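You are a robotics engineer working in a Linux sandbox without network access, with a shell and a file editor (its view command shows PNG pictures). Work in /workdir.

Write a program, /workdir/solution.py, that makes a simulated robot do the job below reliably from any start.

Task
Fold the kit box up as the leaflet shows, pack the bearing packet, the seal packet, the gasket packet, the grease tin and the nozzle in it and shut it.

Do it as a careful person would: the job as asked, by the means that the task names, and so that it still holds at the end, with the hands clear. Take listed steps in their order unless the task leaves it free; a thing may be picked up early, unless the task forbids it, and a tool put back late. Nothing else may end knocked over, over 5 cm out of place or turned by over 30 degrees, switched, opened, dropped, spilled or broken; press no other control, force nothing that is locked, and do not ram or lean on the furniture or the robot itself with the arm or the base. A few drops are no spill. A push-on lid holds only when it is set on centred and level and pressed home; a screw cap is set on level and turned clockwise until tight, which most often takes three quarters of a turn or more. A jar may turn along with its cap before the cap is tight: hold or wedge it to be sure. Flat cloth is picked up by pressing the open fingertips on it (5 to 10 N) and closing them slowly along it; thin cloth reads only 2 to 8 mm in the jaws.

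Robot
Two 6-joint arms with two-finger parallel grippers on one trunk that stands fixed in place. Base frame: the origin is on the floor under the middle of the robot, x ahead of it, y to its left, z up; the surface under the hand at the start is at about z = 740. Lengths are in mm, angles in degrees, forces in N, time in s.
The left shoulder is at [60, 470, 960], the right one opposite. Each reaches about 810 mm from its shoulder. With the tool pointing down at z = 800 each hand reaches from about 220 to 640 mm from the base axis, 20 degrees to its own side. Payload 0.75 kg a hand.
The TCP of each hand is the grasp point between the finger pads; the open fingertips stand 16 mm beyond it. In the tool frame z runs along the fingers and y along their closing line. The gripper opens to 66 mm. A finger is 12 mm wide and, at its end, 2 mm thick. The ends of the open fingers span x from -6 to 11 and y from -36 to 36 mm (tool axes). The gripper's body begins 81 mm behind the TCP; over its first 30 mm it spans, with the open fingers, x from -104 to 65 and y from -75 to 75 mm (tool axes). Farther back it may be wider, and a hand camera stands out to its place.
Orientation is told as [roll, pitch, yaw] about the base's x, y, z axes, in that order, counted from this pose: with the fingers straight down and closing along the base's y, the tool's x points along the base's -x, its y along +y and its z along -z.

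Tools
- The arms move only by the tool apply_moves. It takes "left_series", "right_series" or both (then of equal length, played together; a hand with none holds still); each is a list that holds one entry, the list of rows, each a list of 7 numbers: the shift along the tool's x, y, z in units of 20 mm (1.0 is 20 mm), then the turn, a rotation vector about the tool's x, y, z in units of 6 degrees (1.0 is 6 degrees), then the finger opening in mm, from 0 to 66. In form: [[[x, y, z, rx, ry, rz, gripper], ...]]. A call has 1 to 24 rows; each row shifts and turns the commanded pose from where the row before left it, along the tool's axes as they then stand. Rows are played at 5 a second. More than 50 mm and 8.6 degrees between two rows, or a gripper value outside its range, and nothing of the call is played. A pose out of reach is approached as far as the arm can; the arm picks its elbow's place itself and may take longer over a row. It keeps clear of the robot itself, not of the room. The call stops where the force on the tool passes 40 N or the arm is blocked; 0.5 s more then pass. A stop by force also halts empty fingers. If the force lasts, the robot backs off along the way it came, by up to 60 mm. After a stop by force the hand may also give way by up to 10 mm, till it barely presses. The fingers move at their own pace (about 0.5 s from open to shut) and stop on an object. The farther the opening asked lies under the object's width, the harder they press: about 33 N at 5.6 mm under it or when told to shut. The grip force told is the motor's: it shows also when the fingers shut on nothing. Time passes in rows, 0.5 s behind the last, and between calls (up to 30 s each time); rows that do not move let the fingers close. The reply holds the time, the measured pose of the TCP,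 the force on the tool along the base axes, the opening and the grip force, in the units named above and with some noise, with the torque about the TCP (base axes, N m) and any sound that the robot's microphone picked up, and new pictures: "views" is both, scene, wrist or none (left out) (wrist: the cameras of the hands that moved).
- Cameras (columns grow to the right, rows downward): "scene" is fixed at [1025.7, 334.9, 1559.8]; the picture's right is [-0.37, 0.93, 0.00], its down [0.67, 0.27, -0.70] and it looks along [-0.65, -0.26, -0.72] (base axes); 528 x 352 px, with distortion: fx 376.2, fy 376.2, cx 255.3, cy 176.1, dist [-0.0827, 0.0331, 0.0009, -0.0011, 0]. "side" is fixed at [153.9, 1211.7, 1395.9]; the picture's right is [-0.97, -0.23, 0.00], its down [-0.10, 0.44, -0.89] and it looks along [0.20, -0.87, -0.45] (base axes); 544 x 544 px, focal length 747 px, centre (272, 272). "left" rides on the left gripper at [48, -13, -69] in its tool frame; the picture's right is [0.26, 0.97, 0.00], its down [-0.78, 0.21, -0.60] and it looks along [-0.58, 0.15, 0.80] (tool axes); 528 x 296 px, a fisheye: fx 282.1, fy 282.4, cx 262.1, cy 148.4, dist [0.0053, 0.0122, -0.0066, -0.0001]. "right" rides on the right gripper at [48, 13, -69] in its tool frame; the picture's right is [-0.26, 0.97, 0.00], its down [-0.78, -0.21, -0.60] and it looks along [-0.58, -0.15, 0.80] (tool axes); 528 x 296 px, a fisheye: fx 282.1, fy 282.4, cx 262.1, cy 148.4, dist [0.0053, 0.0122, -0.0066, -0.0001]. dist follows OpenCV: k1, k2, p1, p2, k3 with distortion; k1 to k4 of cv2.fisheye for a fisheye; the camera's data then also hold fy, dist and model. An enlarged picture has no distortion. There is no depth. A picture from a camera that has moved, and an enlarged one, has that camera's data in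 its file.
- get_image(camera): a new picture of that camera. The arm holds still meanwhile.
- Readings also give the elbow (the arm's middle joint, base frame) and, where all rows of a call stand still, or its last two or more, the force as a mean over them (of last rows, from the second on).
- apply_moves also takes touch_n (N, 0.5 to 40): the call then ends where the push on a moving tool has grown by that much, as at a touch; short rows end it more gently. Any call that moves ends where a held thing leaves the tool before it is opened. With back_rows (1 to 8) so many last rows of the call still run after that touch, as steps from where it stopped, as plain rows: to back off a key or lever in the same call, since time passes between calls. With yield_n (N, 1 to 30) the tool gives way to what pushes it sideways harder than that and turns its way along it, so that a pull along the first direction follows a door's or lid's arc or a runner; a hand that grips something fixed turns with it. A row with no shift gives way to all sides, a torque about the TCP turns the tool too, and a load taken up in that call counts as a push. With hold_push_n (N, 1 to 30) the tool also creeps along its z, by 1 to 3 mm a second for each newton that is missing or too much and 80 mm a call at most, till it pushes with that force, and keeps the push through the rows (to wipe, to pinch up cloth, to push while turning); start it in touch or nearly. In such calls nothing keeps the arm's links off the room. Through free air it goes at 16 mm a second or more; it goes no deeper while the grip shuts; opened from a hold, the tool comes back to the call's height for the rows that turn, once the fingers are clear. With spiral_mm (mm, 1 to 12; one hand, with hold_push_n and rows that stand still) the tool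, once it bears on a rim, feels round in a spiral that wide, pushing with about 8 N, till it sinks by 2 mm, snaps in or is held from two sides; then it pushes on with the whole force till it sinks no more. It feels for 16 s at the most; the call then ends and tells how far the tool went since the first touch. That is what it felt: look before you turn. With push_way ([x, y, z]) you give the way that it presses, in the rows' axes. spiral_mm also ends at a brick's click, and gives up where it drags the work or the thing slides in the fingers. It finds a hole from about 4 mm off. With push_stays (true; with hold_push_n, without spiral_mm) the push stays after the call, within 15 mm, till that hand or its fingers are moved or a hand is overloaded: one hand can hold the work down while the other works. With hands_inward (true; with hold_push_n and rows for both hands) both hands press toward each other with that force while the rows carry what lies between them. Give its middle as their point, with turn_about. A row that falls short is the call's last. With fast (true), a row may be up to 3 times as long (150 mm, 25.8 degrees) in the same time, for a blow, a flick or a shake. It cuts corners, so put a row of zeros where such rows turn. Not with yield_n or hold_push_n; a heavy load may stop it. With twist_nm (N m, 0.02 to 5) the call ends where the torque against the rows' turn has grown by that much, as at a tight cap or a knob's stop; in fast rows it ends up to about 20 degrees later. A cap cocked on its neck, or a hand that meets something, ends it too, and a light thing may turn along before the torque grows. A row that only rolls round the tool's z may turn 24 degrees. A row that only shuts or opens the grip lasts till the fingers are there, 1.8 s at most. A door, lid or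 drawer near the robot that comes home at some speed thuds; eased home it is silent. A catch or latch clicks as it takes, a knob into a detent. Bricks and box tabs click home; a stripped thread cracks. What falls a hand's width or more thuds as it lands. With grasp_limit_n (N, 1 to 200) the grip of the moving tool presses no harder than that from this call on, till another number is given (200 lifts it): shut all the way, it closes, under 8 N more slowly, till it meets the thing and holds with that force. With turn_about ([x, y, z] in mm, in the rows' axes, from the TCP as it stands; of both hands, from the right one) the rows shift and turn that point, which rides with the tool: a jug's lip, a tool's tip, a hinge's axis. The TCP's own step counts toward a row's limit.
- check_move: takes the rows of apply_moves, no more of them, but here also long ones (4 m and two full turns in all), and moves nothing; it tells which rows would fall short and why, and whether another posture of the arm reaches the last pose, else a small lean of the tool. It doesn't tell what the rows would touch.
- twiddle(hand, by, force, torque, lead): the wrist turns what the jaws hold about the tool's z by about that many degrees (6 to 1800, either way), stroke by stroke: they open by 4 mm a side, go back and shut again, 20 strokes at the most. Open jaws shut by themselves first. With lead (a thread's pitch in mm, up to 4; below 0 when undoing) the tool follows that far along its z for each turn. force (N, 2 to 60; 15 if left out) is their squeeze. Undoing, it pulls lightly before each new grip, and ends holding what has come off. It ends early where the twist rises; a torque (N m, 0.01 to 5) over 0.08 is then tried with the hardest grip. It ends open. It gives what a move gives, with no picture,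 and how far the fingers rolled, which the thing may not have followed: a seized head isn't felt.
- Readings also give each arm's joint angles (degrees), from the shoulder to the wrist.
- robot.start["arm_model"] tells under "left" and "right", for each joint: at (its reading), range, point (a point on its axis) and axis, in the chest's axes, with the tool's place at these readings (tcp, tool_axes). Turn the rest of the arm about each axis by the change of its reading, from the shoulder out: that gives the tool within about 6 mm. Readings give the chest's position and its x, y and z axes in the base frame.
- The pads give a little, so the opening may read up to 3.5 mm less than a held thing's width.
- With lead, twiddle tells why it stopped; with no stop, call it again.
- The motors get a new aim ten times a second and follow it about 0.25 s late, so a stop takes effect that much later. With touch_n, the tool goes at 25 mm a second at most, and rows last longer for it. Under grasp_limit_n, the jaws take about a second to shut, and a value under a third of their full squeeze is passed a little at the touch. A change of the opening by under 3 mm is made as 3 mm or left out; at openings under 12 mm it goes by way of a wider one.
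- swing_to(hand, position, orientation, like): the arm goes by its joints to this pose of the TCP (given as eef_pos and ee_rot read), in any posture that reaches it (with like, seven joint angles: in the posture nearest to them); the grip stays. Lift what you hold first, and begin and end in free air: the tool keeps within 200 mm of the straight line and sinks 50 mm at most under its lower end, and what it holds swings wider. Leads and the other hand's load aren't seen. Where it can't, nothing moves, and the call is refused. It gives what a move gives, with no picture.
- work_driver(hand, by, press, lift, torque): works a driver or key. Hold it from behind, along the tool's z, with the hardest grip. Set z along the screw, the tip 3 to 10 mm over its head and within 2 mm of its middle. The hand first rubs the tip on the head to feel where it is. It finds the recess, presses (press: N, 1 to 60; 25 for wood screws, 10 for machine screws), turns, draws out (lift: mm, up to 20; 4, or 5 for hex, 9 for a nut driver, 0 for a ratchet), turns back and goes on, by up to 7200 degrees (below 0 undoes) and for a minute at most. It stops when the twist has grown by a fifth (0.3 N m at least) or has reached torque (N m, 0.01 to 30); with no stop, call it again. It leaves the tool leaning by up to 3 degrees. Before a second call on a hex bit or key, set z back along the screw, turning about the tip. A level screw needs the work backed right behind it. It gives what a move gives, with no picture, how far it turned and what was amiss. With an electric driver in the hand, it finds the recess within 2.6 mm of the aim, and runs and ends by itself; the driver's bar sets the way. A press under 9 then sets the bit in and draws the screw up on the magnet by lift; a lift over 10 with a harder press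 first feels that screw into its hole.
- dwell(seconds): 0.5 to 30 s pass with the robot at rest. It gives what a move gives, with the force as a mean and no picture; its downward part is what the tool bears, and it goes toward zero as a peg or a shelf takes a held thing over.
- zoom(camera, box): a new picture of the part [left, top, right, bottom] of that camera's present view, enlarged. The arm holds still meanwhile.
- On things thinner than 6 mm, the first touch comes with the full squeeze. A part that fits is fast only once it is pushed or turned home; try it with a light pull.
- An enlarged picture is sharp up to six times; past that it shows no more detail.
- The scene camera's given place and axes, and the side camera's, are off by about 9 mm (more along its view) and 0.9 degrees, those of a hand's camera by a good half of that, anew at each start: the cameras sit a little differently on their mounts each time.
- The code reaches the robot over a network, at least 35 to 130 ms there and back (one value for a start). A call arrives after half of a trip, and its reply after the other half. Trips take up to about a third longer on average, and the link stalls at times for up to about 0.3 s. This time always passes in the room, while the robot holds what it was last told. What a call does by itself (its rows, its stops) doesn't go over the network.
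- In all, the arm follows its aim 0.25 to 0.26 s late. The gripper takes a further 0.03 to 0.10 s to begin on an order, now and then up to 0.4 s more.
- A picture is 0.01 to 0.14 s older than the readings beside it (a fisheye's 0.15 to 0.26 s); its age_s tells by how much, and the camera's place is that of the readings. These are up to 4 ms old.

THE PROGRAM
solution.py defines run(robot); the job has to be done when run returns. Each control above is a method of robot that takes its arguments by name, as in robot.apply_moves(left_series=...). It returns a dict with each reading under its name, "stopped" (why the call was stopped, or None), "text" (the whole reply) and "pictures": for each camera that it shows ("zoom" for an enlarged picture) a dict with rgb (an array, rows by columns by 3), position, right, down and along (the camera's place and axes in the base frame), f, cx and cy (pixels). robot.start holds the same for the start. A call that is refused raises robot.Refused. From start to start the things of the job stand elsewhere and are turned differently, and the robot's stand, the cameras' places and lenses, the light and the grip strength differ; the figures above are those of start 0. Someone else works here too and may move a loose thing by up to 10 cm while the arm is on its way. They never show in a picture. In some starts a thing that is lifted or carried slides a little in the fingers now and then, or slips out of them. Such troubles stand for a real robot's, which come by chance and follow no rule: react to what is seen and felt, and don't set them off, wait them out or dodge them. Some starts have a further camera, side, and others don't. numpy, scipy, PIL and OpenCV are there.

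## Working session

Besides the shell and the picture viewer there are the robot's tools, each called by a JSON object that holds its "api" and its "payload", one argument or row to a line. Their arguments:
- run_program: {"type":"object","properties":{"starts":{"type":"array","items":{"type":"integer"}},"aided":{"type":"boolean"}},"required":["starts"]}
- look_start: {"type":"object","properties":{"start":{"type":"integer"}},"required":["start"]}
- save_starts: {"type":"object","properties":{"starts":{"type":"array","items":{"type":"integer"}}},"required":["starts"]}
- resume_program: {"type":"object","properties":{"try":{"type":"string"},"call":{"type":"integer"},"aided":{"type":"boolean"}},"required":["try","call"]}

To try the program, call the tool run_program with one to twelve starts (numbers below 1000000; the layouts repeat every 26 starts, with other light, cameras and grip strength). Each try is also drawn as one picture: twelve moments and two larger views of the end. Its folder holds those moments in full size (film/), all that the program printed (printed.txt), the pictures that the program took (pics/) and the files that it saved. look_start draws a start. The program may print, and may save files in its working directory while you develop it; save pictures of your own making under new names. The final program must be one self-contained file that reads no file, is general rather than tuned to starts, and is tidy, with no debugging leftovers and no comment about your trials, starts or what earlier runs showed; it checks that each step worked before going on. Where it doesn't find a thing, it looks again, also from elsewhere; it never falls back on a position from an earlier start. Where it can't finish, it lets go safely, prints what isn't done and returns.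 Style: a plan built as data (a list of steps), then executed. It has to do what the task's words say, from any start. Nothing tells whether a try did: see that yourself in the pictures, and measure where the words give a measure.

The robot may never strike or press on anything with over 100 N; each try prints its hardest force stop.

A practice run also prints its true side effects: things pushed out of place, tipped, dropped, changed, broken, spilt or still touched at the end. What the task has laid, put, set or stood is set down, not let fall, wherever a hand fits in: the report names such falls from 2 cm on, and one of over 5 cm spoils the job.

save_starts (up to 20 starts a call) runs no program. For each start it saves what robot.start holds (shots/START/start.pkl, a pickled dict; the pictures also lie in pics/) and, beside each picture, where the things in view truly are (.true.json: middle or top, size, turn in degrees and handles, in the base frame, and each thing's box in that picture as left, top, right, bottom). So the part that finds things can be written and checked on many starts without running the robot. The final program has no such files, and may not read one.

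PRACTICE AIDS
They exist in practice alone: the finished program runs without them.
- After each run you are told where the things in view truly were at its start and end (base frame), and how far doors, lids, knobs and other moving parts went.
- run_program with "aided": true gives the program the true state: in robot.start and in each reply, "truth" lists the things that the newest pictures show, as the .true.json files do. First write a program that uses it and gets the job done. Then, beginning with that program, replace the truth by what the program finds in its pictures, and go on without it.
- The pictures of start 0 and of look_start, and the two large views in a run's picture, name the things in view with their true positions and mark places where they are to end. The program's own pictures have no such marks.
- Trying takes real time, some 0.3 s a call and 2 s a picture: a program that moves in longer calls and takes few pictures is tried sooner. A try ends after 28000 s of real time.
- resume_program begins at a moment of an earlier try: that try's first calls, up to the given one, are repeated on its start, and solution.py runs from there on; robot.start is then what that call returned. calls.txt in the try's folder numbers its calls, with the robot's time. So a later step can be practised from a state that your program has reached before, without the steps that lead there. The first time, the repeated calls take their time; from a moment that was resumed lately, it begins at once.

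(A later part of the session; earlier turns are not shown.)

```bash
cd /workdir; cat dev/parts.py dev/job.py dev/calib.py dev/plan.py dev/devkit.py; cat dev/build.sh
```

```text
# ---------------------------------------------------------------- finding the parts

def ring(radius, height):
    return [(radius * np.cos(a), radius * np.sin(a), height) for a in np.linspace(0, 2 * np.pi, 24, endpoint=False)]


def disc(radius):
    return cv2.getStructuringElement(cv2.MORPH_ELLIPSE, (2 * int(radius) + 1,) * 2)


def block(size):
    return [(x * size[0] / 2, y * size[1] / 2, z * size[2]) for x in (-1, 1) for y in (-1, 1) for z in (0, 1)]


class Part:
    """A thing to be packed: its size, its colour, its place in the box and where it was last seen (x, y, turn)."""

    def __init__(self, name, size, colour, slot, tips, shape=None):
        self.name, self.size, self.colour, self.slot, self.tips = name, vec(*size), colour, slot, tips
        self.round = shape is not None
        self.shape = np.array(shape or block(size), float)
        self.outside = np.array(sum((ring(size[0] / 2, z) for z in (2, size[2])), []) if self.round else
                                [(a + b) / 2 for a in self.shape for b in self.shape])
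        self.place, self.floor, self.lifted, self.fallen = None, 0.0, False, False

    def yaws(self):
        return [0] if self.round else np.arange(0, 90 if self.size[0] == self.size[1] else 180, 3.0)


def kit():
    return {part.name: part for part in [
        Part("bearing packet", (46, 46, 28), "yellow", (-48, 19), 7),
        Part("seal packet", (40, 40, 26), "blue", (6, 22), 7),
        Part("gasket packet", (36, 52, 18), "red", (54, 16), 4),
        Part("grease tin", (43, 43, 22), "green and white", (-33, -37), 6, ring(20.3, 22)),
        Part("nozzle", (34, 34, 30), "black", (28, -38), 2.5, ring(17, 0) + ring(17, 9) + ring(6, 30))]}


def colour_maps(rgb):
    """For each colour that matters, how far each pixel has it."""
    smooth = cv2.GaussianBlur(rgb.astype("f4") / 255, (0, 0), 0.7)
    hue, strength, light = np.moveaxis(cv2.cvtColor(smooth, cv2.COLOR_RGB2HSV), -1, 0)
    lit = light > 0.1
    bench = (hue > 95) & (hue < 178) & (strength > 0.14) & lit
    card = (hue > 16) & (hue < 64) & (strength > 0.22) & (strength < np.where(hue > 43, 0.62, 0.85)) & lit
    usual = np.median(light[(bench | card) & (light > 0.25)]) if np.any((bench | card) & (light > 0.25)) else 0.5
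    streaks = cv2.morphologyEx(smooth[..., 2], cv2.MORPH_TOPHAT, np.ones((9, 9), "u1")) / usual
    greenness = smooth[..., 1] / (smooth[..., 0] + smooth[..., 2] + 0.1)
    vivid = bench & (light > 0.6 * usual) & (greenness > 1.2 * np.median(np.r_[greenness[bench], 0.75]))
    maps = {"yellow": (hue > 43) & (hue < 72) & (strength > 0.62) & lit,
            "blue": (hue > 200) & (hue < 250) & (strength > 0.5) & lit,
            "red": ((hue > 340) | (hue < 12)) & (strength > 0.55) & lit,
            "black": (light < 0.62 * usual) & (strength * light < 0.075) & ~((bench | card) & (strength > 0.3)),
            "green and white": vivid | (streaks > 0.1) | ((strength < 0.17) & (light > usual)),
            "bench": bench, "card": card, "ground": bench | card, "thing": ~(bench | card), "seen": light >= 0}
    maps["packet"] = maps["yellow"] | maps["blue"] | maps["red"]
    return {name: pixels.astype("f4") for name, pixels in maps.items()}


def finger_mask(pictures):
    """The pixels that the open fingers cover in all pictures of a hand's camera."""
    dark = (np.mean([colour_maps(rgb)["black"] for rgb in pictures], 0) > 0.7).astype("u1")
    return cv2.dilate(cv2.morphologyEx(dark, cv2.MORPH_OPEN, np.ones((5, 5), "u1")), np.ones((7, 7), "u1")).astype("f4")


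class Survey(View):
    """A hand camera's picture, sorted by colour."""

    def __init__(self, picture, pose, fingers):
        super().__init__(picture, pose)
        self.maps = {name: pixels * (1 - fingers) for name, pixels in colour_maps(self.rgb).items()}

    def from_above(self, middle, reach, step, height, *colours):
        """These colours' maps, laid on a level square about 'middle'."""
        xs, ys = np.meshgrid(*[np.arange(-reach, reach + step / 2, step)] * 2, indexing="ij")
        pixels = self.project(np.dstack([xs + middle[0], ys + middle[1], xs * 0 + BENCH_Z + height]))
        return [sample(self.maps[colour], pixels, 0) for colour in colours]

    def match(self, part, near, reach, step, floor, yaws):
        """For each turn and each place within 'reach' of a point, how well the part's outline fits there: 1 is perfect."""
        eye, half, level = self.pose.p, int(54 / step), floor + part.shape[:, 2].mean()
        own, body, ground, seen, packet = self.from_above(near, reach + 54, step, level, part.colour, "thing", "ground", "seen", "packet")
        if part.round:
            own = body = cv2.morphologyEx(own, cv2.MORPH_CLOSE, disc(8 / step)) - 2 * packet
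        for yaw in yaws:
            corners = on_bench(*near, yaw)(part.shape + floor * EZ)
            corners = eye + (corners - eye) * (eye[2] - BENCH_Z - level) / (eye[2] - corners[:, 2:])
            hull = cv2.convexHull(np.round(((corners[:, 1::-1] - near[::-1]) / step + half) * 8).astype("i4"))
            inside = cv2.fillConvexPoly(np.zeros((2 * half + 1,) * 2, "u1"), hull, 1, shift=3)
            rim = cv2.dilate(inside, disc(7 / step)) - inside
            filled, coloured, spilt, clear, around = (
                cv2.matchTemplate(image, (mask / mask.sum()).astype("f4"), cv2.TM_CCORR)
                for image, mask in ((body, inside), (own, inside), (body, rim), (ground, rim), (seen, rim)))
            yield ((filled - (1.4 if part.round else 0.7) * np.abs(spilt)) * np.clip(coloured / 0.3, 0, 1) * np.clip(clear / (0.6 * around + 0.01), 0, 1)
                   * np.clip(around * 5 - 3, 0, 1))

    def fit_part(self, part, near, floor):
        scores = np.array(list(self.match(part, near, 16, 1.0, floor, part.yaws())))
        k, i, j = np.unravel_index(np.argmax(scores), scores.shape)
        return scores.max(), np.r_[near + (i - 16, j - 16), part.yaws()[k]]

    def find_part(self, part, middle, reach, floor=0.0):
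        """How well the part fits at the best place within 'reach' of a point, and that place."""
        step, found = 2.0, [(0.0, None)]
        votes = next(self.match(part, middle[:2], reach, step, floor, [0]))
        for _ in range(3):
            i, j = np.unravel_index(np.argmax(votes), votes.shape)
            if votes[i, j] > 0.2:
                found.append(self.fit_part(part, middle[:2] + vec(i, j) * step - reach, floor))
            cv2.circle(votes, (int(j), int(i)), 20, 0, -1)
        score, place = max(found, key=lambda entry: entry[0])
        return self.fit_part(part, place[:2], floor) if score > 0.4 else (score, place)


# ---------------------------------------------------------------- the job's state

HOME_X = 395.0
HOVER = 75.0
CREASE_PAIRS = [("front wall", "inner wall"), ("back wall", "lid")]


class Job:
    """The robot, and what it knows of the box and the parts.

    The fore arm is the one on the front wall's side, the aft arm the one on the lid's."""

    def __init__(self, robot):
        self.rig = Rig(robot, self.obstacles)
        self.parts = kit()
        self.surveys = []
        self.guesses, self.finished = [{}], set()
        self.box = self.home = self.fore = self.aft = None
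        self.calibrated = self.retrying = False

    def adopt(self, box):
        self.box, self.home = box, vec(HOME_X, 0, 90 - 90 * box.flip)
        self.fore, self.aft = self.rig.arms[::box.flip]

    def obstacles(self, but=None):
        """Points on the parts, and on the box's edges as they were seen and as they are expected."""
        points = [np.zeros((1, 3))] + [on_bench(*part.place)(part.outside) for part in self.parts.values()
                                       if part.place is not None and part is not but]
        for guess in self.guesses + [{}] * (self.guesses != [{}]) if self.box else []:
            points.append(carried_by(stacked(Box(self.box.place, {**self.box.angles, **guess})), EDGE_PANEL, EDGE_POINT))
        return np.vstack(points)

    def make_way(self, arm):
        """Take the other hand to its rest, unless it is holding something down."""
        other = self.fore if arm is self.aft else self.aft
        if not np.any(other.push) and np.linalg.norm(other.pose().p - rest_pose(other).p) > 30:
            self.rig.travel(other, rest_pose(other))

    def expect(self, *guesses):
        """Name the creases that are being worked, with the angles at which the next look may find them."""
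        self.guesses = list(guesses)

    def look(self, arm, y=None):
        """Look at the box from two sides, and from farther off if it isn't where it was. Gives the pictures."""
        self.make_way(arm)
        y = (50 if arm is self.fore else -180) if y is None else y
        distance = 310 + max(self.obstacles()[:, 2].max() - BENCH_Z - 70, 0)
        shots, best = [], (None, 0.0)
        for views, reach, swing in ((((10, -5), (-45, -135)), 55, 9), (((-10, -70),), 130, 30)):
            poses = [look_pose(arm, self.box.at(x, y), distance + reach - 55, heading, -20) for x, heading in views]
            for pose in sorted(poses, key=lambda pose: np.linalg.norm(pose.minus(arm.target())[3:])):
                self.rig.travel(arm, pose, 66, rest=1)
                shots.append((*self.rig.picture(arm), arm.fingers))
            sights = [Sight(*shot) for shot in shots]
            for guess in self.guesses:
                loose = [name for name in FLAPS if name not in self.finished and name != "wall top"]
                pairs = [pair for pair in CREASE_PAIRS if pair[0] in guess and pair[0] in loose]
                worked = pairs + [(name,) for name in loose if name in guess and name not in sum(pairs, ())]
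                found = track_box(Box(self.box.place, {**self.box.angles, **guess}), sights, loose, worked, reach, swing)
                best = max(best, found, key=lambda entry: entry[1])
            if best[1] > 0.72:
                break
        log_look(self, arm, best, len(shots))  # dev
        if best[1] < 0.55:
            raise Failed("the box can't be made out")
        self.box.place, self.box.angles, self.guesses = best[0].place, best[0].angles, [{}]
        return shots

    def free_hands(self):
        """Let go of whatever is held, back both hands out the way their fingers point, and take them to their rests."""
        for arm in sorted(self.rig.arms, key=lambda arm: np.linalg.norm(arm.push)):
            for _ in range(3):
                try:
                    here = arm.pose()
                    if clearance(here, arm.width, self.obstacles()) < 30 or here(TIP)[2] < BENCH_Z + 60:
                        opening = min(arm.width + 12, 66) if arm.width > 1.5 else arm.grip
                        self.rig.move(arm, here.shifted(-2 * here.R[:, 2]), opening, rest=2)
                        self.rig.move(arm, here.shifted(-55 * here.R[:, 2] + 10 * EZ), pace=12)
                    self.rig.travel(arm, rest_pose(arm))
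                    break
                except (Failed, self.rig.robot.Refused):
                    continue


def rest_pose(arm):
    return Pose([290, 400 * arm.sign, 960], DOWN)


def look_pose(arm, point, distance, heading, slant, roll=0.0):
    """A tool pose whose camera sees 'point' above the fingertips from 'distance' away, tipped outward as far as the reach asks."""
    R, mount = turn(EZ, heading * arm.sign) @ turn(EY, slant) @ turn(EX, roll * arm.sign) @ DOWN, arm.mount()
    upright = Pose(point - R @ (mount.p + distance * mount.R @ unit(vec(0, -0.1, 1))), R)
    poses = [upright.about(point, np.cross(arm.away(point), EZ), tilt) for tilt in (0, 5, -5, 10, -10, 15, -15, 20, 25, 30, 35, 40)]
    return min(poses, key=lambda pose: max(arm.strain([pose]), 0.85) + (pose.p[0] < 215 and pose.p[2] < 905 and abs(pose.p[1]) < 330))


CALIBRATION_LOOKS = [(0, 0, 300, 0), (-55, -10, 260, 12), (-110, -5, 240, -10), (-150, -25, 230, 15), (-60, -25, 215, -20),
                     (20, -15, 230, 10)]


def find_blank_first(job):
    """Look for the flat blank with the fixed cameras, and with the hands' too if those don't show it well."""
    rig = job.rig
    for arm in rig.arms:
        rig.swing(arm, rest_pose(arm))
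    views = [View(rig.robot.get_image(camera=name)["pictures"][name]) for name in ("scene", "side") if name in rig.robot.start["pictures"]]
    place, score = find_blank(views)
    if score < 0.45:
        for arm in rig.arms:
            rig.travel(arm, look_pose(arm, vec(420, 40 * arm.sign, BENCH_Z), 420, -60, -5), 66, rest=1)
            views.append(View(*rig.picture(arm)))
            rig.travel(arm, rest_pose(arm))
        place, score = find_blank(views)
    log("blank", place, score)  # dev
    if score < 0.15:
        raise Failed("the blank isn't to be seen")
    job.adopt(Box(place))


def calibrate(job):
    """Look at the flat blank from all sides with both hands, which tells the arms' errors and the blank's place."""
    rig, place, looks, fingers = job.rig, job.box.place, [], []
    for arm in rig.arms:
        pictures = []
        for k, (heading, slant, distance, roll) in enumerate(CALIBRATION_LOOKS):
            blank = on_bench(*place)
            point = max((blank(vec(x, y, 0)) for x in (-1, 1) for y in (20, -130)), key=lambda p: p[1] * arm.sign)
            rig.travel(arm, look_pose(arm, np.maximum(point, (340, -999, 0)), distance, heading, slant, roll), 66, rest=1)
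            view = View(rig.picture(arm)[0])
            pictures.append(view.rgb)
            if k == 0:
                offset, information, share = fit_fingers(view, arm.mount(np.zeros(18)), arm.width)
                log("fingers", offset, share)  # dev
                if share > 0.6:
                    fingers.append((arm, offset, whitener(information, vec(0.3, 0.3, 0.3, 0.1, 0.1, 0.1))))
                    arm.errors[6:12] = offset
            doubt = vec(15, 15, 15, 4, 4, 4) / (1 + k)**0.5
            camera, information, count, share = fit_blank(view, blank.inverse() * arm.pose() * arm.mount(), doubt)
            if count > 60 and share > 0.5:
                looks.append((arm, arm.reading, arm.side, camera, whitener(information, LOOK_SLOP)))
                place, misses = solve_errors(rig.arms, place, looks, fingers)
            else: log("look lost", k, count, share)  # dev
        arm.fingers = finger_mask(pictures)
        rig.travel(arm, rest_pose(arm))
        if sum(look[0] is arm for look in looks) < 3:
            raise Failed(f"the {arm.name} camera doesn't make out the blank")
        log(arm.name, place, arm.errors[:12].round(1).tolist(), misses.std().round(2))  # dev
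    job.adopt(Box(place))
    job.calibrated = True


# ---------------------------------------------------------------- the plan

def rest(job):
    for arm in job.rig.arms:
        job.rig.travel(arm, rest_pose(arm))


PLAN = [
    ("find the blank", find_blank_first),
    ("learn the arms' errors from it", calibrate),
    ("find the parts", find_parts),
    ("clear the working place", clear_bench),
    ("slide the blank there", centre_box),
    ("fold the near side up", raise_flap, "near side", 160, 80),
    ("crease the far side", break_far_crease),
    ("fold the far side up", raise_flap, "far side", 160, 80),
    ("stand the near side upright again", raise_flap, "near side", 160, 79),
    ("fold the front ears in", fold_ears, "front", 82),
    ("fold the back ears in", fold_ears, "back", 83),
    ("crease the inner wall", raise_flap, "inner wall", 125, 55),
    ("crease the wall top", crease_wall_top),
    ("fold the front wall up", raise_front_wall),
    ("fold the wall top and the inner wall down till the tabs click", lock_front_wall),
    ("crease the lid flap", crease_flap),
    ("crease the near wing", raise_flap, "near wing", 162, 85.5),
    ("crease the far wing", raise_flap, "far wing", 162, 85.5),
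    ("fold the back wall up", raise_back_wall),
    ("pack the bearing packet", pack, "bearing packet"),
    ("pack the seal packet", pack, "seal packet"),
    ("pack the gasket packet", pack, "gasket packet"),
    ("pack the grease tin", pack, "grease tin"),
    ("pack the nozzle", pack, "nozzle"),
    ("shut the lid", shut_lid),
    ("take the hands clear", rest),
]
TRIES = 4


def attempt(job, words, step, *arguments):
    """Do one step; after a mishap let go, look at the box afresh and try again. False if it can't be done."""
    for tries in range(TRIES):
        try:
            job.retrying = tries > 0
            if job.retrying:
                job.free_hands()
                if job.calibrated:
                    job.look(job.fore, -50)
            step(job, *arguments)
            return True
        except (Failed, job.rig.robot.Refused) as trouble:
            print(f"{words}: {trouble}")
            log("TROUBLE", job.rig.robot.n, words, "-", str(trouble)[:150], [f"{f.name}:{f.lineno}" for f in traceback.extract_tb(trouble.__traceback__)[2:-1]])  # dev
    return False


def run(robot):
    job = Job(robot)
    for number, step in enumerate(PLAN):
        if skip_step(job, number): continue  # dev
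        if not attempt(job, *step):
            job.free_hands()
            print("Not done: " + "; ".join(words for words, *_ in PLAN[number:]))
            return
    print("The box is folded, packed and shut.")


# ---------------------------------------------------------------- DEV ONLY
import pickle, time, os, traceback
np.set_printoptions(precision=1, suppress=True, linewidth=220)
RESUME = None; STOP_AT = 99; TRACE = True; HOOKS = {}
def log(*a):
    with open('log.txt','a') as f: print(*a,file=f)
AB={n:''.join(w[0] for w in n.split()).upper() for n in FLAPS};AB.update({'front wall':'FW','far wing':'Fw','near wing':'Nw','lid':'LID','lid flap':'FL'})
def own_name(n,flip):
    a,b=('far','near')[::flip];return n.replace('lid wing','wing').replace('left',a).replace('right',b)
class Spy:
    def __init__(s,robot): s.r=robot;s.start=robot.start;s.Refused=robot.Refused;s.n=0;s.truth=robot.start.get('truth');s.known={t['name']:t for t in s.truth or []};s.shots=[];s.gauge=None;s.fresh={}
    def __getattr__(s,name):
        def f(**kw):
            s.n+=1
            try: r=getattr(s.r,name)(**kw)
            except s.Refused as e: log('   REFUSED',s.n,name,str(e)[:200]);raise
            if r.get('truth'):
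                s.truth=r['truth'];s.known.update({t['name']:t for t in s.truth});s.fresh.update({t['name']:s.n for t in s.truth})
            if name in('apply_moves','swing_to','dwell'):
                ex=[x for x in r['text'].split('\n') if not x.startswith(('left_','right_','chest','t:','left joints','right joints','stops so far'))]
                if any(ex) or r['stopped']: log('   !!',s.n,*[e[:120] for e in ex])
            return r
        return f
def true_frame(spy):
    t=spy.known['kit box'];return on_bench(t['centre'][0],t['centre'][1],t['yaw']+180)
def true_place(spy):
    b=spy.gauge*true_frame(spy);return vec(b.p[0],b.p[1],np.degrees(np.arctan2(b.R[1,0],b.R[0,0])))
def true_angles(job,since):
    spy=job.rig.robot;return {own_name(n[8:],job.box.flip):t['now'] for n,t in spy.known.items() if 'now' in t and spy.fresh.get(n,0)>=since}
def keep_shot(rig,arm,picture):
    c=arm.pose()*arm.mount();rig.robot.shots.append((rig.robot.n,arm.name,{k:v for k,v in picture.items() if k!='rgb'},cv2.imencode('.png',picture['rgb'])[1],(c.p,c.R),dict(rig.robot.known)))
def log_look(job,arm,best,count):
    spy=job.rig.robot;box,share=best;worked=set(job.guesses[0])
    spy.shots.append(('look',spy.n,count,job.box.place.copy(),dict(job.box.angles),job.guesses))
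    if not spy.known: return log(spy.n,'look',arm.name[0],box.place.round(),round(share,2),*[f'{AB[k]}={box.angles[k]:.0f}' for k in FLAPS if k in worked or abs(box.angles[k]-job.box.angles[k])>4])
    ta=true_angles(job,spy.n-5);e=box.place-true_place(spy);e[2]=wrap(e[2])
    log(spy.n,'look',arm.name[0],box.place.round().astype(int),'e',e.round(1),round(share,2),'WIDE'*(count>2),*[f"{AB[k]}={box.angles[k]:.0f}/{ta.get(k,np.nan):.0f}"+'!'*int(abs(box.angles[k]-ta.get(k,box.angles[k]))>6) for k in FLAPS if k in worked or abs(box.angles[k]-ta.get(k,job.box.angles[k]))>6])
def part_error(job,part,place):
    spy=job.rig.robot
    if place is None or part.name not in spy.known: return ''
    t=spy.known[part.name];return (place[:2]-spy.gauge(t['centre'])[:2]).round().astype(int),*(['tilt',t['tilt']] if t.get('tilt',0)>5 else [])
def log_parts(job,scores):
    log(job.rig.robot.n,'parts',*[f"{p.name[:4]} {None if p.place is None else p.place[:2].round().astype(int)} {s:.2f} {' '.join(map(str,part_error(job,p,p.place)))};" for p,s in scores.items()])
def log_close(job,part,score,place):
    log(job.rig.robot.n,'see',part.name[:4],None if place is None else place.round().astype(int),round(float(score),2),*part_error(job,part,place))
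def trace(job,tag,*cams):
    spy=job.rig.robot
    if not spy.known or not TRACE: return
    for c in ('scene',)+cams: spy.get_image(camera=c)
    ta=true_angles(job,spy.n-len(cams));inv=Box(true_place(spy)).base().inverse()
    log(spy.n,' ~',tag,true_place(spy).round().astype(int),*[f'{AB[k]}={v:.0f}' for k,v in sorted(ta.items()) if abs(v)>2],'|',*[f"{a.name[0]} {inv(a.pose()(TIP)).round().astype(int)} e{(inv.R@(a.pose()(TIP)-a.target()(TIP))).round().astype(int)} w{a.width} g{a.squeeze}" for a in (job.fore,job.aft) if a.pose().p[2]<950])
def plain(v): return ('Pose',v.p,v.R) if isinstance(v,Pose) else v
def unplain(v): return Pose(*v[1:]) if isinstance(v,tuple) and len(v)==3 and isinstance(v[0],str) else v
def checkpoint(job,number):
    rig=job.rig;rig.take(rig.robot.dwell(seconds=0.5));spy=rig.robot
    st=dict(arms={a.name:{k:plain(v) for k,v in a.__dict__.items()} for a in rig.arms},n=spy.n,gauge=plain(spy.gauge),known=spy.known,place=job.box.place,angles=job.box.angles,guesses=job.guesses,finished=job.finished,
        parts={n:(p.place,p.floor) for n,p in job.parts.items()},surveys=[(dict(v.lens,rgb=v.rgb),plain(v.pose)) for v in job.surveys[-10:]])
    pickle.dump(st,open(f'ck{number}.pkl','wb'))
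def restore(job,path):
    st=pickle.load(open(path,'rb'));rig=job.rig;spy=rig.robot
    for a in rig.arms: a.__dict__.update({k:unplain(v) for k,v in st['arms'][a.name].items()})
    spy.n,spy.gauge,spy.known=st['n'],unplain(st['gauge']),st['known'] if spy.known else {}
    job.adopt(Box(st['place'],st['angles']));job.guesses=st['guesses'];job.finished=st.get('finished',set());job.calibrated=True
    for n,(pl,pk) in st['parts'].items(): job.parts[n].place,job.parts[n].floor=pl,CARD*bool(pk)
    job.surveys=[Survey(p,unplain(c),rig.left.fingers) for p,c in st['surveys']]
T0=time.time()
def skip_step(job,number):
    spy=job.rig.robot
    if RESUME and number<=RESUME[1]:
        if number==RESUME[1]: restore(job,f'/workdir/runs/{RESUME[0]}/ck{number}.pkl');log('RESUMED',*RESUME);HOOKS.get(number,lambda job:0)(job)
        return number<RESUME[1]
    if number>STOP_AT: return True
    if number==2 and spy.known: spy.gauge=on_bench(*job.box.place)*true_frame(spy).inverse()
    if number>=2: checkpoint(job,number)
    if number==STOP_AT: log('STOP',number,'call',spy.n);return True
    log(f'== {number} @{spy.n} {time.time()-T0:.0f}s',PLAN[number][0]);HOOKS.get(number,lambda job:0)(job)
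real_run=run
def run(robot):
    spy=Spy(robot)
    try: real_run(spy)
    except Exception: log(traceback.format_exc());print('EXCEPTION')
    log(f'END @{spy.n} {time.time()-T0:.0f}s cpu {time.process_time():.0f}')
    pickle.dump(spy.shots,open('shots.pkl','wb'))
#!/bin/bash
# usage: build.sh ["python lines appended"]
cd /workdir; cat dev/core.py dev/box.py dev/vision.py dev/track.py dev/parts.py dev/job.py dev/calib.py dev/fold.py dev/pack.py dev/plan.py dev/devkit.py > solution.py; echo "$1" >> solution.py; python3 -m py_compile solution.py
```

```bash
cd /workdir; sed -n 1,380p dev/fold.py
```

```text
# ---------------------------------------------------------------- holding and sliding the box

PROPS = [((0, 30), (0, -200)), ((0, 100), (60, -140)), ((0, 100), (-60, -140)), ((-40, 60), (-60, -180))]


def rest_angle(peak):
    """The angle that a crease springs back to."""
    return 0.6 * max(peak - 12, 0)


def prop_pose(arm, point, lean=0.0):
    """Shut fingertips on a point, leaning away from the shoulder as far as the reach asks."""
    lean = max(lean, (np.linalg.norm(point[:2] - arm.shoulder[:2]) - 550) / 3.2)
    return placed(point, tool_axes(leaning(arm.away(point), lean), -arm.away(point)), TIP)


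def stand_pose(box, point, toward, lean):
    """Shut fingertips on a point of the box, pointing toward its front (1) or back (-1), the camera on the robot's side."""
    return placed(box.at(*point), tool_axes(leaning(box.way(0, toward), lean), box.way(-1, 0)), TIP)


def hold_down(rig, spots, force):
    """Stand shut fingertips on {arm: pose} and press."""
    for arm, pose in spots.items():
        rig.travel(arm, pose.shifted(HOVER * EZ), 0)
    rig.play({arm: rig.line(arm, [pose.shifted(8 * EZ)]) for arm, pose in spots.items()}, rest=1)
    for arm in spots:
        rig.settle(arm, 2)
    rig.play({arm: rig.line(arm, [pose, pose], pace=4, push=[NO_PUSH, -force * EZ]) for arm, pose in spots.items()})


def lift_off(rig, *arms):
    """Take the press off and rise."""
    rig.play({arm: rig.line(arm, [arm.eased().shifted(up * EZ) for up in (0, 12, HOVER)]) for arm in arms})


def way_home(job):
    """The box at each stage of its way to the working place."""
    step = np.r_[job.home[:2] - job.box.place[:2], wrap(job.home[2] - job.box.place[2])]
    count = int(max(np.linalg.norm(step[:2]), 4 * abs(step[2])) / 8) + 2
    return [Box(job.box.place + step * i / count) for i in range(count + 1)]


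def slide_box(job):
    """Slide the box to its working place under the fingertips of both hands."""
    rig, boxes = job.rig, way_home(job)

    def awkwardness(spots):
        tips = [(arm, box.at(*spot)) for arm, spot in zip((job.fore, job.aft), spots) for box in boxes]
        return max(max(np.linalg.norm(tip[:2] - arm.shoulder[:2]) - 660, 5 * (285 - tip[0]), 0) for arm, tip in tips)

    spots = min(PROPS if job.box.angles["front wall"] < 5 else PROPS[::3], key=awkwardness)
    ways = {arm: [prop_pose(arm, box.at(*spot, CARD)) for box in boxes] for arm, spot in zip((job.fore, job.aft), spots)}
    job.make_way(job.fore)
    hold_down(rig, {arm: way[0] for arm, way in ways.items()}, 9)
    tracks = {}
    for arm, way in ways.items():
        pushes = [3 * unit(b(TIP) - a(TIP) + 1e-6) - 9 * EZ for a, b in zip(way, way[1:])]
        tracks[arm] = [rig.line(arm, [pose], push=push)[-1] for pose, push in zip(way, pushes[:1] + pushes)]
    rig.play(tracks, rest=1)
    for _ in range(2):
        misses = {arm: (way[-1](TIP) - arm.pose()(TIP)) * (1, 1, 0) for arm, way in ways.items()}
        log("   slide miss", *[miss[:2].round() for miss in misses.values()])  # dev
        if max(map(np.linalg.norm, misses.values())) > 5:
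            rig.play({arm: rig.line(arm, [way[-1]], push=arm.push + np.clip(misses[arm] / 6, -2, 2)) for arm, way in ways.items()}, rest=2)
    job.box.place = job.home.copy()
    lift_off(rig, *ways)


def centre_box(job, arm=None):
    """Bring the box to its working place if it has strayed."""
    for slides in range(6):
        stray = max(np.linalg.norm(job.box.place[:2] - job.home[:2]), 4 * abs(wrap(job.box.place[2] - job.home[2])))
        if stray < (8 if job.retrying and slides == 0 else 16):
            return
        slide_box(job)
        job.look(arm or job.fore)
    raise Failed("the box doesn't slide to its working place")


# ---------------------------------------------------------------- folding a flap that lies on the bench

RECESS = 5.8
LEVEL = -2.7
SQUEEZES = [11, 18, 30, 24, 30, 30, 14, 30]
STANCES = {"near side": ((0, 1), 50), "far side": ((0, 1), 45), "inner wall": ((-1, 0), 0), "lid flap": ((-1, 0), 0),
           "near wing": ((0, -1), 0), "far wing": ((0, -1), 0)}


class Straddle:
    """A hand over a crease: one fingertip presses the panel inside it, the other works the flap.

    The hand rolls about the pressing fingertip, which stands 'inside' mm from the crease."""

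    def __init__(self, rig, arm, box, name):
        (_, point, out, _), (eye, along) = PANELS[name], STANCES[name]
        self.rig, self.arm, self.eye, self.out = rig, arm, box.way(*eye), box.way(*out)
        self.crease = box.at(*point) + along * self.eye
        self.width, self.angle = FLAP_WIDTH[name.split()[-1]], max(box.angles[name], 0)
        self.press = float(np.clip(25 + 11 * self.out @ arm.away(self.crease), 17, 33 if self.angle < 5 else 26))
        self.inside = self.bias = 0.0
        self.slant = min([*range(0, 25, 2), -4, -8], key=self.strain)

    def strain(self, slant):
        """How hard a whole stroke is for the arm if the hand also leans along the crease by 'slant'."""
        self.slant = slant
        stroke = [self.pose(roll, 66 - 0.7 * roll).shifted(-(5 + roll * (10 + self.angle / 2) / 38) * self.out) for roll in (0, 14, 26, 38)]
        return max(self.arm.strain([self.pose(0, 66, HOVER).shifted(-5 * self.out)] + stroke), 0.7)

    def pose(self, roll, opening, height=CARD):
        c, s = cos_sin(roll + self.bias)
        tip = self.crease - self.inside * self.out + height * EZ
        axes = tool_axes(leaning(self.out, roll + self.bias) - np.tan(np.radians(self.slant)) * self.eye, self.eye)
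        return placed(tip + (c * self.out + s * EZ) * opening / 2, axes, TIP + 4.8 * np.sign(self.slant) * EX)

    def edge(self, roll, angle):
        """The flap's outer corner, across the jaws and up the fingers from the pressing fingertip."""
        (c, s), (cr, sr) = cos_sin(angle), cos_sin(roll)
        corner = vec(self.inside + self.width * c + s * CARD / 2, self.width * s - (1 + c) * CARD / 2)
        return corner @ (cr, sr), corner @ (-sr, cr)

    def opening(self, roll, angle):
        """The opening at which the outer finger holds the flap at this angle."""
        across, up = self.edge(roll, angle)
        at_edge = across - np.tan(np.radians(RECESS)) * max(up, 0)
        if angle < roll + 80:
            return at_edge
        c, s = cos_sin(angle)
        return max(at_edge, (self.inside * s + CARD / 2 * (1 + c)) / max(cos_sin(angle - roll)[1], 0.05))

    def carried(self, roll):
        """The stage at this roll while the flap's edge doesn't slide on the finger."""
        angles = np.arange(self.angle, 110)
        angle = np.interp(self.edge(LEVEL, self.angle)[1], [self.edge(roll, a)[1] for a in angles], angles)
        return roll, self.opening(roll, angle)

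    def go(self, stages, press, grip=None, lead=0.0, **options):
        """Move through (roll, opening) stages; the fingers are told 'grip', or 'lead' mm less than the opening. False if cut short."""
        grips = [float(np.clip(opening - lead, 0, 66)) for _, opening in stages] if grip is None else grip
        try:
            return self.rig.move(self.arm, [self.pose(*stage) for stage in stages], grips, 8, 4.5, -press * EZ, **options)
        except Failed:
            return False

    def land(self, span, press):
        """Come down astride the flap, its edge 'span' mm from the pressing fingertip."""
        self.inside = min(span - self.opening(LEVEL, max(self.angle - 3, 0)), self.width + 1)
        self.rig.travel(self.arm, self.pose(0, 66, HOVER), 66)
        self.rig.move(self.arm, self.pose(LEVEL, 66, 10), 66)
        self.rig.settle(self.arm, 1.5)
        return self.go([(LEVEL, 66)], 0) and self.go([(LEVEL, 66)], press)

    def leave(self):
        """Ease the press, open the fingers about the pressing one, roll back and rise."""
        width, along = self.arm.width, self.arm.target().R[:, 2]
        roll = np.degrees(np.arctan2(along @ self.out, -along[2])) - self.bias
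        self.inside -= (self.arm.pose().p - self.pose(roll, width).p) @ self.out
        self.go([(roll, width)], 9, lead=1)
        self.go([(roll, opening) for opening in np.linspace(width, 66, int((66 - width) / 4) + 2)[1:]] + [(0, 66)], 9)
        self.rig.move(self.arm, [self.pose(0, 66), self.pose(0, 66, HOVER)], 66)

    def catch(self):
        """Close the fingers on the flap's edge. If they miss it, roll toward the finger that slid and try again."""
        for _ in range(4):
            if not self.go([self.carried(LEVEL)], self.press, 46, rest=5, grasp_limit_n=9):
                return False
            if self.arm.width > 53:
                return True
            slid = (self.arm.pose().p - self.pose(LEVEL, self.arm.width).p) @ self.out
            log("   missed", round(self.bias, 1), self.arm.width, "slid", round(slid))  # dev
            self.go([(LEVEL, 66)], 9, rest=2)
            self.bias += 1.4 if slid > 11 else -1.4
            self.go([(LEVEL, 66)], self.press)
        return False

    def lift(self, squeeze):
        """Catch the edge of a low flap and roll it up as far as the arm reaches."""
        arm = self.arm
        if self.land(63, self.press) and self.catch():
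            caught = arm.width  # dev
            breaking = [self.carried(roll) for roll in np.r_[-2, -2, np.arange(-1, 16, 1.5)]]
            if self.go(breaking, self.press, arm.width - 12, grasp_limit_n=squeeze) and arm.squeeze > 3:
                stages = [self.carried(roll) for roll in np.arange(16, 47, 2.0)]
                stages = [stage for stage in stages if arm.solve(self.pose(*stage).shifted(-12 * self.out)) is not None]
                self.go(stages or breaking[-1:], self.press, arm.width - 16, grasp_limit_n=10)
            log("   lift", self.slant, squeeze, round(self.press), "caught", caught, "end", arm.width, arm.squeeze)  # dev
        self.leave()

    def fold(self, peak):
        """Close the fingers on a flap that stands clear of the bench till it is bent to 'peak', or as far as the jaws allow."""
        press = min(self.press, 22)
        if self.land(62, press):
            peak = min(peak, 62 + 3 * self.inside)
            way = np.linspace((LEVEL, self.angle), (LEVEL, self.angle + 22), 5)
            stages = [(roll, self.opening(roll, angle)) for roll, angle in way]
            if self.go(stages, press, lead=2, rest=1, grasp_limit_n=16):
                if self.arm.width < stages[-1][1] + 5:
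                    way = np.r_[np.linspace(way[-1], (33, peak - 22), 10)[1:], np.linspace((33, peak - 22), (29, peak), 5)[1:]]
                    self.go([(roll, self.opening(roll, angle)) for roll, angle in way], press, lead=6, rest=2, grasp_limit_n=30)
                else:
                    self.go([self.carried(roll) for roll in np.arange(0, 45, 2.0)], press, self.arm.width - 10, grasp_limit_n=10)
            log("   fold", round(self.inside), round(peak), "end", self.arm.width, self.arm.squeeze)  # dev
        self.leave()


def raise_flap(job, name, peak, enough):
    """Work a flap that lies on the bench, stroke by stroke, till it rests at 'enough' degrees."""
    arm, stalls = job.aft if PANELS[name][0] == "lid" else job.fore, 0
    for _ in range(10):
        before = job.box.angles[name]
        if before >= enough - 2 * min(stalls, 3):
            return
        centre_box(job, arm)
        job.make_way(arm)
        hand = Straddle(job.rig, arm, job.box, name)
        if before < 28:
            job.expect({name: before + 15})
            hand.lift(SQUEEZES[stalls % len(SQUEEZES)])
        else:
            job.expect({name: max(before, 65)})
            hand.fold(peak)
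        job.look(arm)
        stalls += job.box.angles[name] < before + 5
    raise Failed(f"the {name} doesn't stay up")


def pinch(rig, arm, grasp, opening, squeeze, back=50):
    """Come in along the fingers and shut them on the card."""
    rig.travel(arm, grasp.shifted(-back * grasp.R[:, 2]), opening)
    rig.move(arm, grasp, pace=12)
    rig.move(arm, grasp, 0, rest=2, grasp_limit_n=squeeze)
    log("   pinch", arm.width, arm.squeeze)  # dev


def unpinch(rig, arm, opening, back=50):
    here = arm.target()
    rig.move(arm, here, opening, rest=1)
    rig.move(arm, here.shifted(-back * here.R[:, 2]))


def break_far_crease(job):
    """Hold the far side flat and tip the blank up by the near side, which makes the far crease give."""
    rig, box, arm = job.rig, job.box, job.fore
    if box.angles["far side"] < 6:
        centre_box(job)
        frame = box.frames({"near side": 75})["near side"]
        along = frame.R @ unit(vec(1, -0.45, 0))
        grasp = placed(frame(vec(-133.2, 40, CARD / 2)) + 26 * along, tool_axes(along, frame.R @ EY), TIP)
        rig.travel(arm, grasp.shifted(-50 * along), 36)
        hold_down(rig, {job.aft: prop_pose(job.aft, box.at(120, -88, CARD), 10)}, 22)
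        job.expect({"far side": 10, "near side": box.angles["near side"], "far wing": 10})
        pinch(rig, arm, grasp, 36, 20)
        arc = [grasp.about(box.at(86.5, 0, CARD / 2), np.cross(EZ, box.way(1, 0)), a) for a in np.arange(3, 55, 3)]
        arc = [pose for pose in arc if arm.strain([pose]) < 1.05]
        log("   arc", 3 * len(arc))  # dev
        rig.move(arm, arc, rest=1)
        rig.move(arm, arc[::-2] + [grasp])
        unpinch(rig, arm, 36)
        lift_off(rig, job.aft)
        job.look(arm)
    if box.angles["far side"] < 4:
        raise Failed("the far side's crease hasn't given")


# ---------------------------------------------------------------- the ears

def turn_ear(job, arm, name, peak=150):
    """Pinch an ear by its top edge and swing it in about its crease, with its side upright."""
    rig, box = job.rig, job.box
    side, (x, y), (_, out), _ = PANELS[name]

    def pose(side_angle, angle, eye):
        spot = box.frames({side: side_angle, name: angle})[name](vec(np.sign(x) * 116.5, y + out * 31, CARD / 2))
        outward, away = box.frames({side: 90, name: angle})[name].R @ (out * EY), arm.away(spot) * (x > 0)
        return placed(spot, tool_axes(0.18 * (outward @ away) * outward + 0.06 * away - EZ, eye * outward), TIP)

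    angles = np.linspace(box.angles[name], peak, 19)
    eye = min((1, -1), key=lambda eye: arm.strain(pose(90, angle, eye) for angle in angles))
    pinch(rig, arm, pose(max(box.angles[side], 80), angles[0], eye), 44, 12, 45)
    rig.move(arm, [pose(88, angle, eye) for angle in angles[1:]], spin=8.4, rest=1)
    rig.move(arm, [pose(80, angle, eye) for angle in np.linspace(peak, rest_angle(peak), 9)[1:]], spin=8.4)
    unpinch(rig, arm, 30, 55)


def press_ear(job, arm, name):
    """Sweep an ear on round with one finger and press it toward its side, the other finger outside that."""
    rig, box = job.rig, job.box
    side, (x, y), (_, out), _ = PANELS[name]
    axes = tool_axes(box.way(0, -0.2 * out, -1), box.way(0, out))

    def stages(angles):
        c, s = cos_sin(angles)
        openings = np.maximum(34 * s + 9, 12.5)
        middles = np.sign(x) * (88 + 30 * cos_sin(box.angles[side])[0] + 5 * s - openings / 2)
        return [placed(box.at(*spot, 29), axes, TIP) for spot in zip(middles, y + out * (34 * c + 4))], list(openings)

    poses, openings = stages(np.linspace(box.angles[name] - 22, 174, 13))
    rig.travel(arm, poses[0].shifted(50 * EZ), openings[0])
    rig.move(arm, poses[0], pace=12)
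    rig.move(arm, poses[1:], openings[1:], rest=3, grasp_limit_n=14)
    poses, openings = stages(np.linspace(159, 84, 6))
    rig.move(arm, poses + [poses[-1].shifted(55 * EZ)], openings + openings[-1:])


def fold_ears(job, end, enough):
    """Fold the two ears of one end in, while the other hand holds the box down."""
    arm, holder, spot = (job.fore, job.aft, -170) if end == "front" else (job.aft, job.fore, 150)
    box = job.box
    for turns in range(5):
        low = [name for name in (f"near {end} ear", f"far {end} ear") if box.angles[name] < enough - 3 * max(turns - 2, 0)]
        if not low:
            return
        centre_box(job, arm)
        job.make_way(holder)
        hold_down(job.rig, {holder: prop_pose(holder, box.at(0, spot, CARD))}, 22)
        job.expect({name: 77 if box.angles[name] < 55 else 87 for name in low})
        for name in low:
            (turn_ear if box.angles[name] < 55 else press_ear)(job, arm, name)
        lift_off(job.rig, holder)
        job.look(arm, 50 if end == "front" else -70)
    raise Failed(f"the {end} ears don't stay in")


# ---------------------------------------------------------------- the front wall

FRONT = ("front wall", "wall top", "inner wall")
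LOCKED = {"front wall": 89.5, "wall top": 87, "inner wall": 92}
TRAY = {**{f"{word} {name}": 89.5 for word in SIDES.values() for name in ("side", "front ear")}, "near back ear": 87, "far back ear": 87}


def crease_wall_top(job):
    """Press the inner wall flat back onto the front wall, which makes the crease between that and the wall's top give."""
    rig, box, arm = job.rig, job.box, job.fore

    def pose(top, inner):
        point = box.frames({"wall top": top, "inner wall": inner})["inner wall"](vec(0, 170.3, 0))
        return stand_pose(box, box.base().inverse()(point), -1, 16)

    centre_box(job)
    job.make_way(job.aft)
    hold_down(rig, {job.aft: prop_pose(job.aft, box.at(0, -110, CARD))}, 16)
    way = [pose(0, inner) for inner in np.linspace(box.angles["inner wall"] - 22, 152, 12)]
    job.expect({"wall top": 9, "inner wall": 85})
    rig.travel(arm, way[0].shifted(box.way(0, 15, 50)), 0)
    rig.move(arm, way[0], pace=12)
    rig.move(arm, way[1:], push=box.way(0, -1, -1))
    rig.move(arm, pose(28, 154), pace=3, push=-22 * EZ, rest=3)
    trace(job, "flat")  # dev
    rig.move(arm, [arm.target()] + way[::-2] + [way[0].shifted(box.way(0, 15, 50))])
    lift_off(rig, job.aft)
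    job.look(arm)


def raise_front_wall(job):
    """Pull the front wall up by the standing inner wall: first with the base held down beside the crease, then from farther off."""
    rig, box, arm = job.rig, job.box, job.fore

    def pose(wall, slope):
        frame = box.frames({"front wall": wall, "inner wall": slope - box.angles["wall top"] - wall})["inner wall"]
        return placed(frame(vec(0, 157, CARD / 2)), tool_axes(frame.R @ vec(wall / 200, -1, 0), box.way(-1, 0)), TIP)

    if box.angles["front wall"] < 25:
        centre_box(job)
        start = box.angles["front wall"], min(sum(box.angles[name] for name in FRONT), 80 if box.angles["front wall"] < 8 else 112)
        grasp = pose(*start)
        rig.travel(arm, grasp.shifted(-50 * grasp.R[:, 2]), 50)
        rig.move(arm, grasp, pace=12)
        job.expect({"front wall": 38, "inner wall": 65})
        if start[0] < 8:
            hold_down(rig, {job.aft: prop_pose(job.aft, box.at(0, 15, CARD), 20)}, 28)
            rig.move(arm, grasp, 0, rest=2, grasp_limit_n=30)
            way, start = np.linspace(start, (45, 90), 12), (22, 90)
            pulls = [np.interp(wall, (0, 8, 20, 40), (0, 7, 7, 2)) * EZ for wall, _ in way]
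            rig.move(arm, [pose(*stage) for stage in way], push=pulls, rest=1)
            rig.move(arm, pose(*start))
            lift_off(rig, job.aft)
        hold_down(rig, {job.aft: prop_pose(job.aft, box.at(0, -130, CARD))}, 22)
        rig.move(arm, arm.target(), 0, rest=2, grasp_limit_n=20)
```

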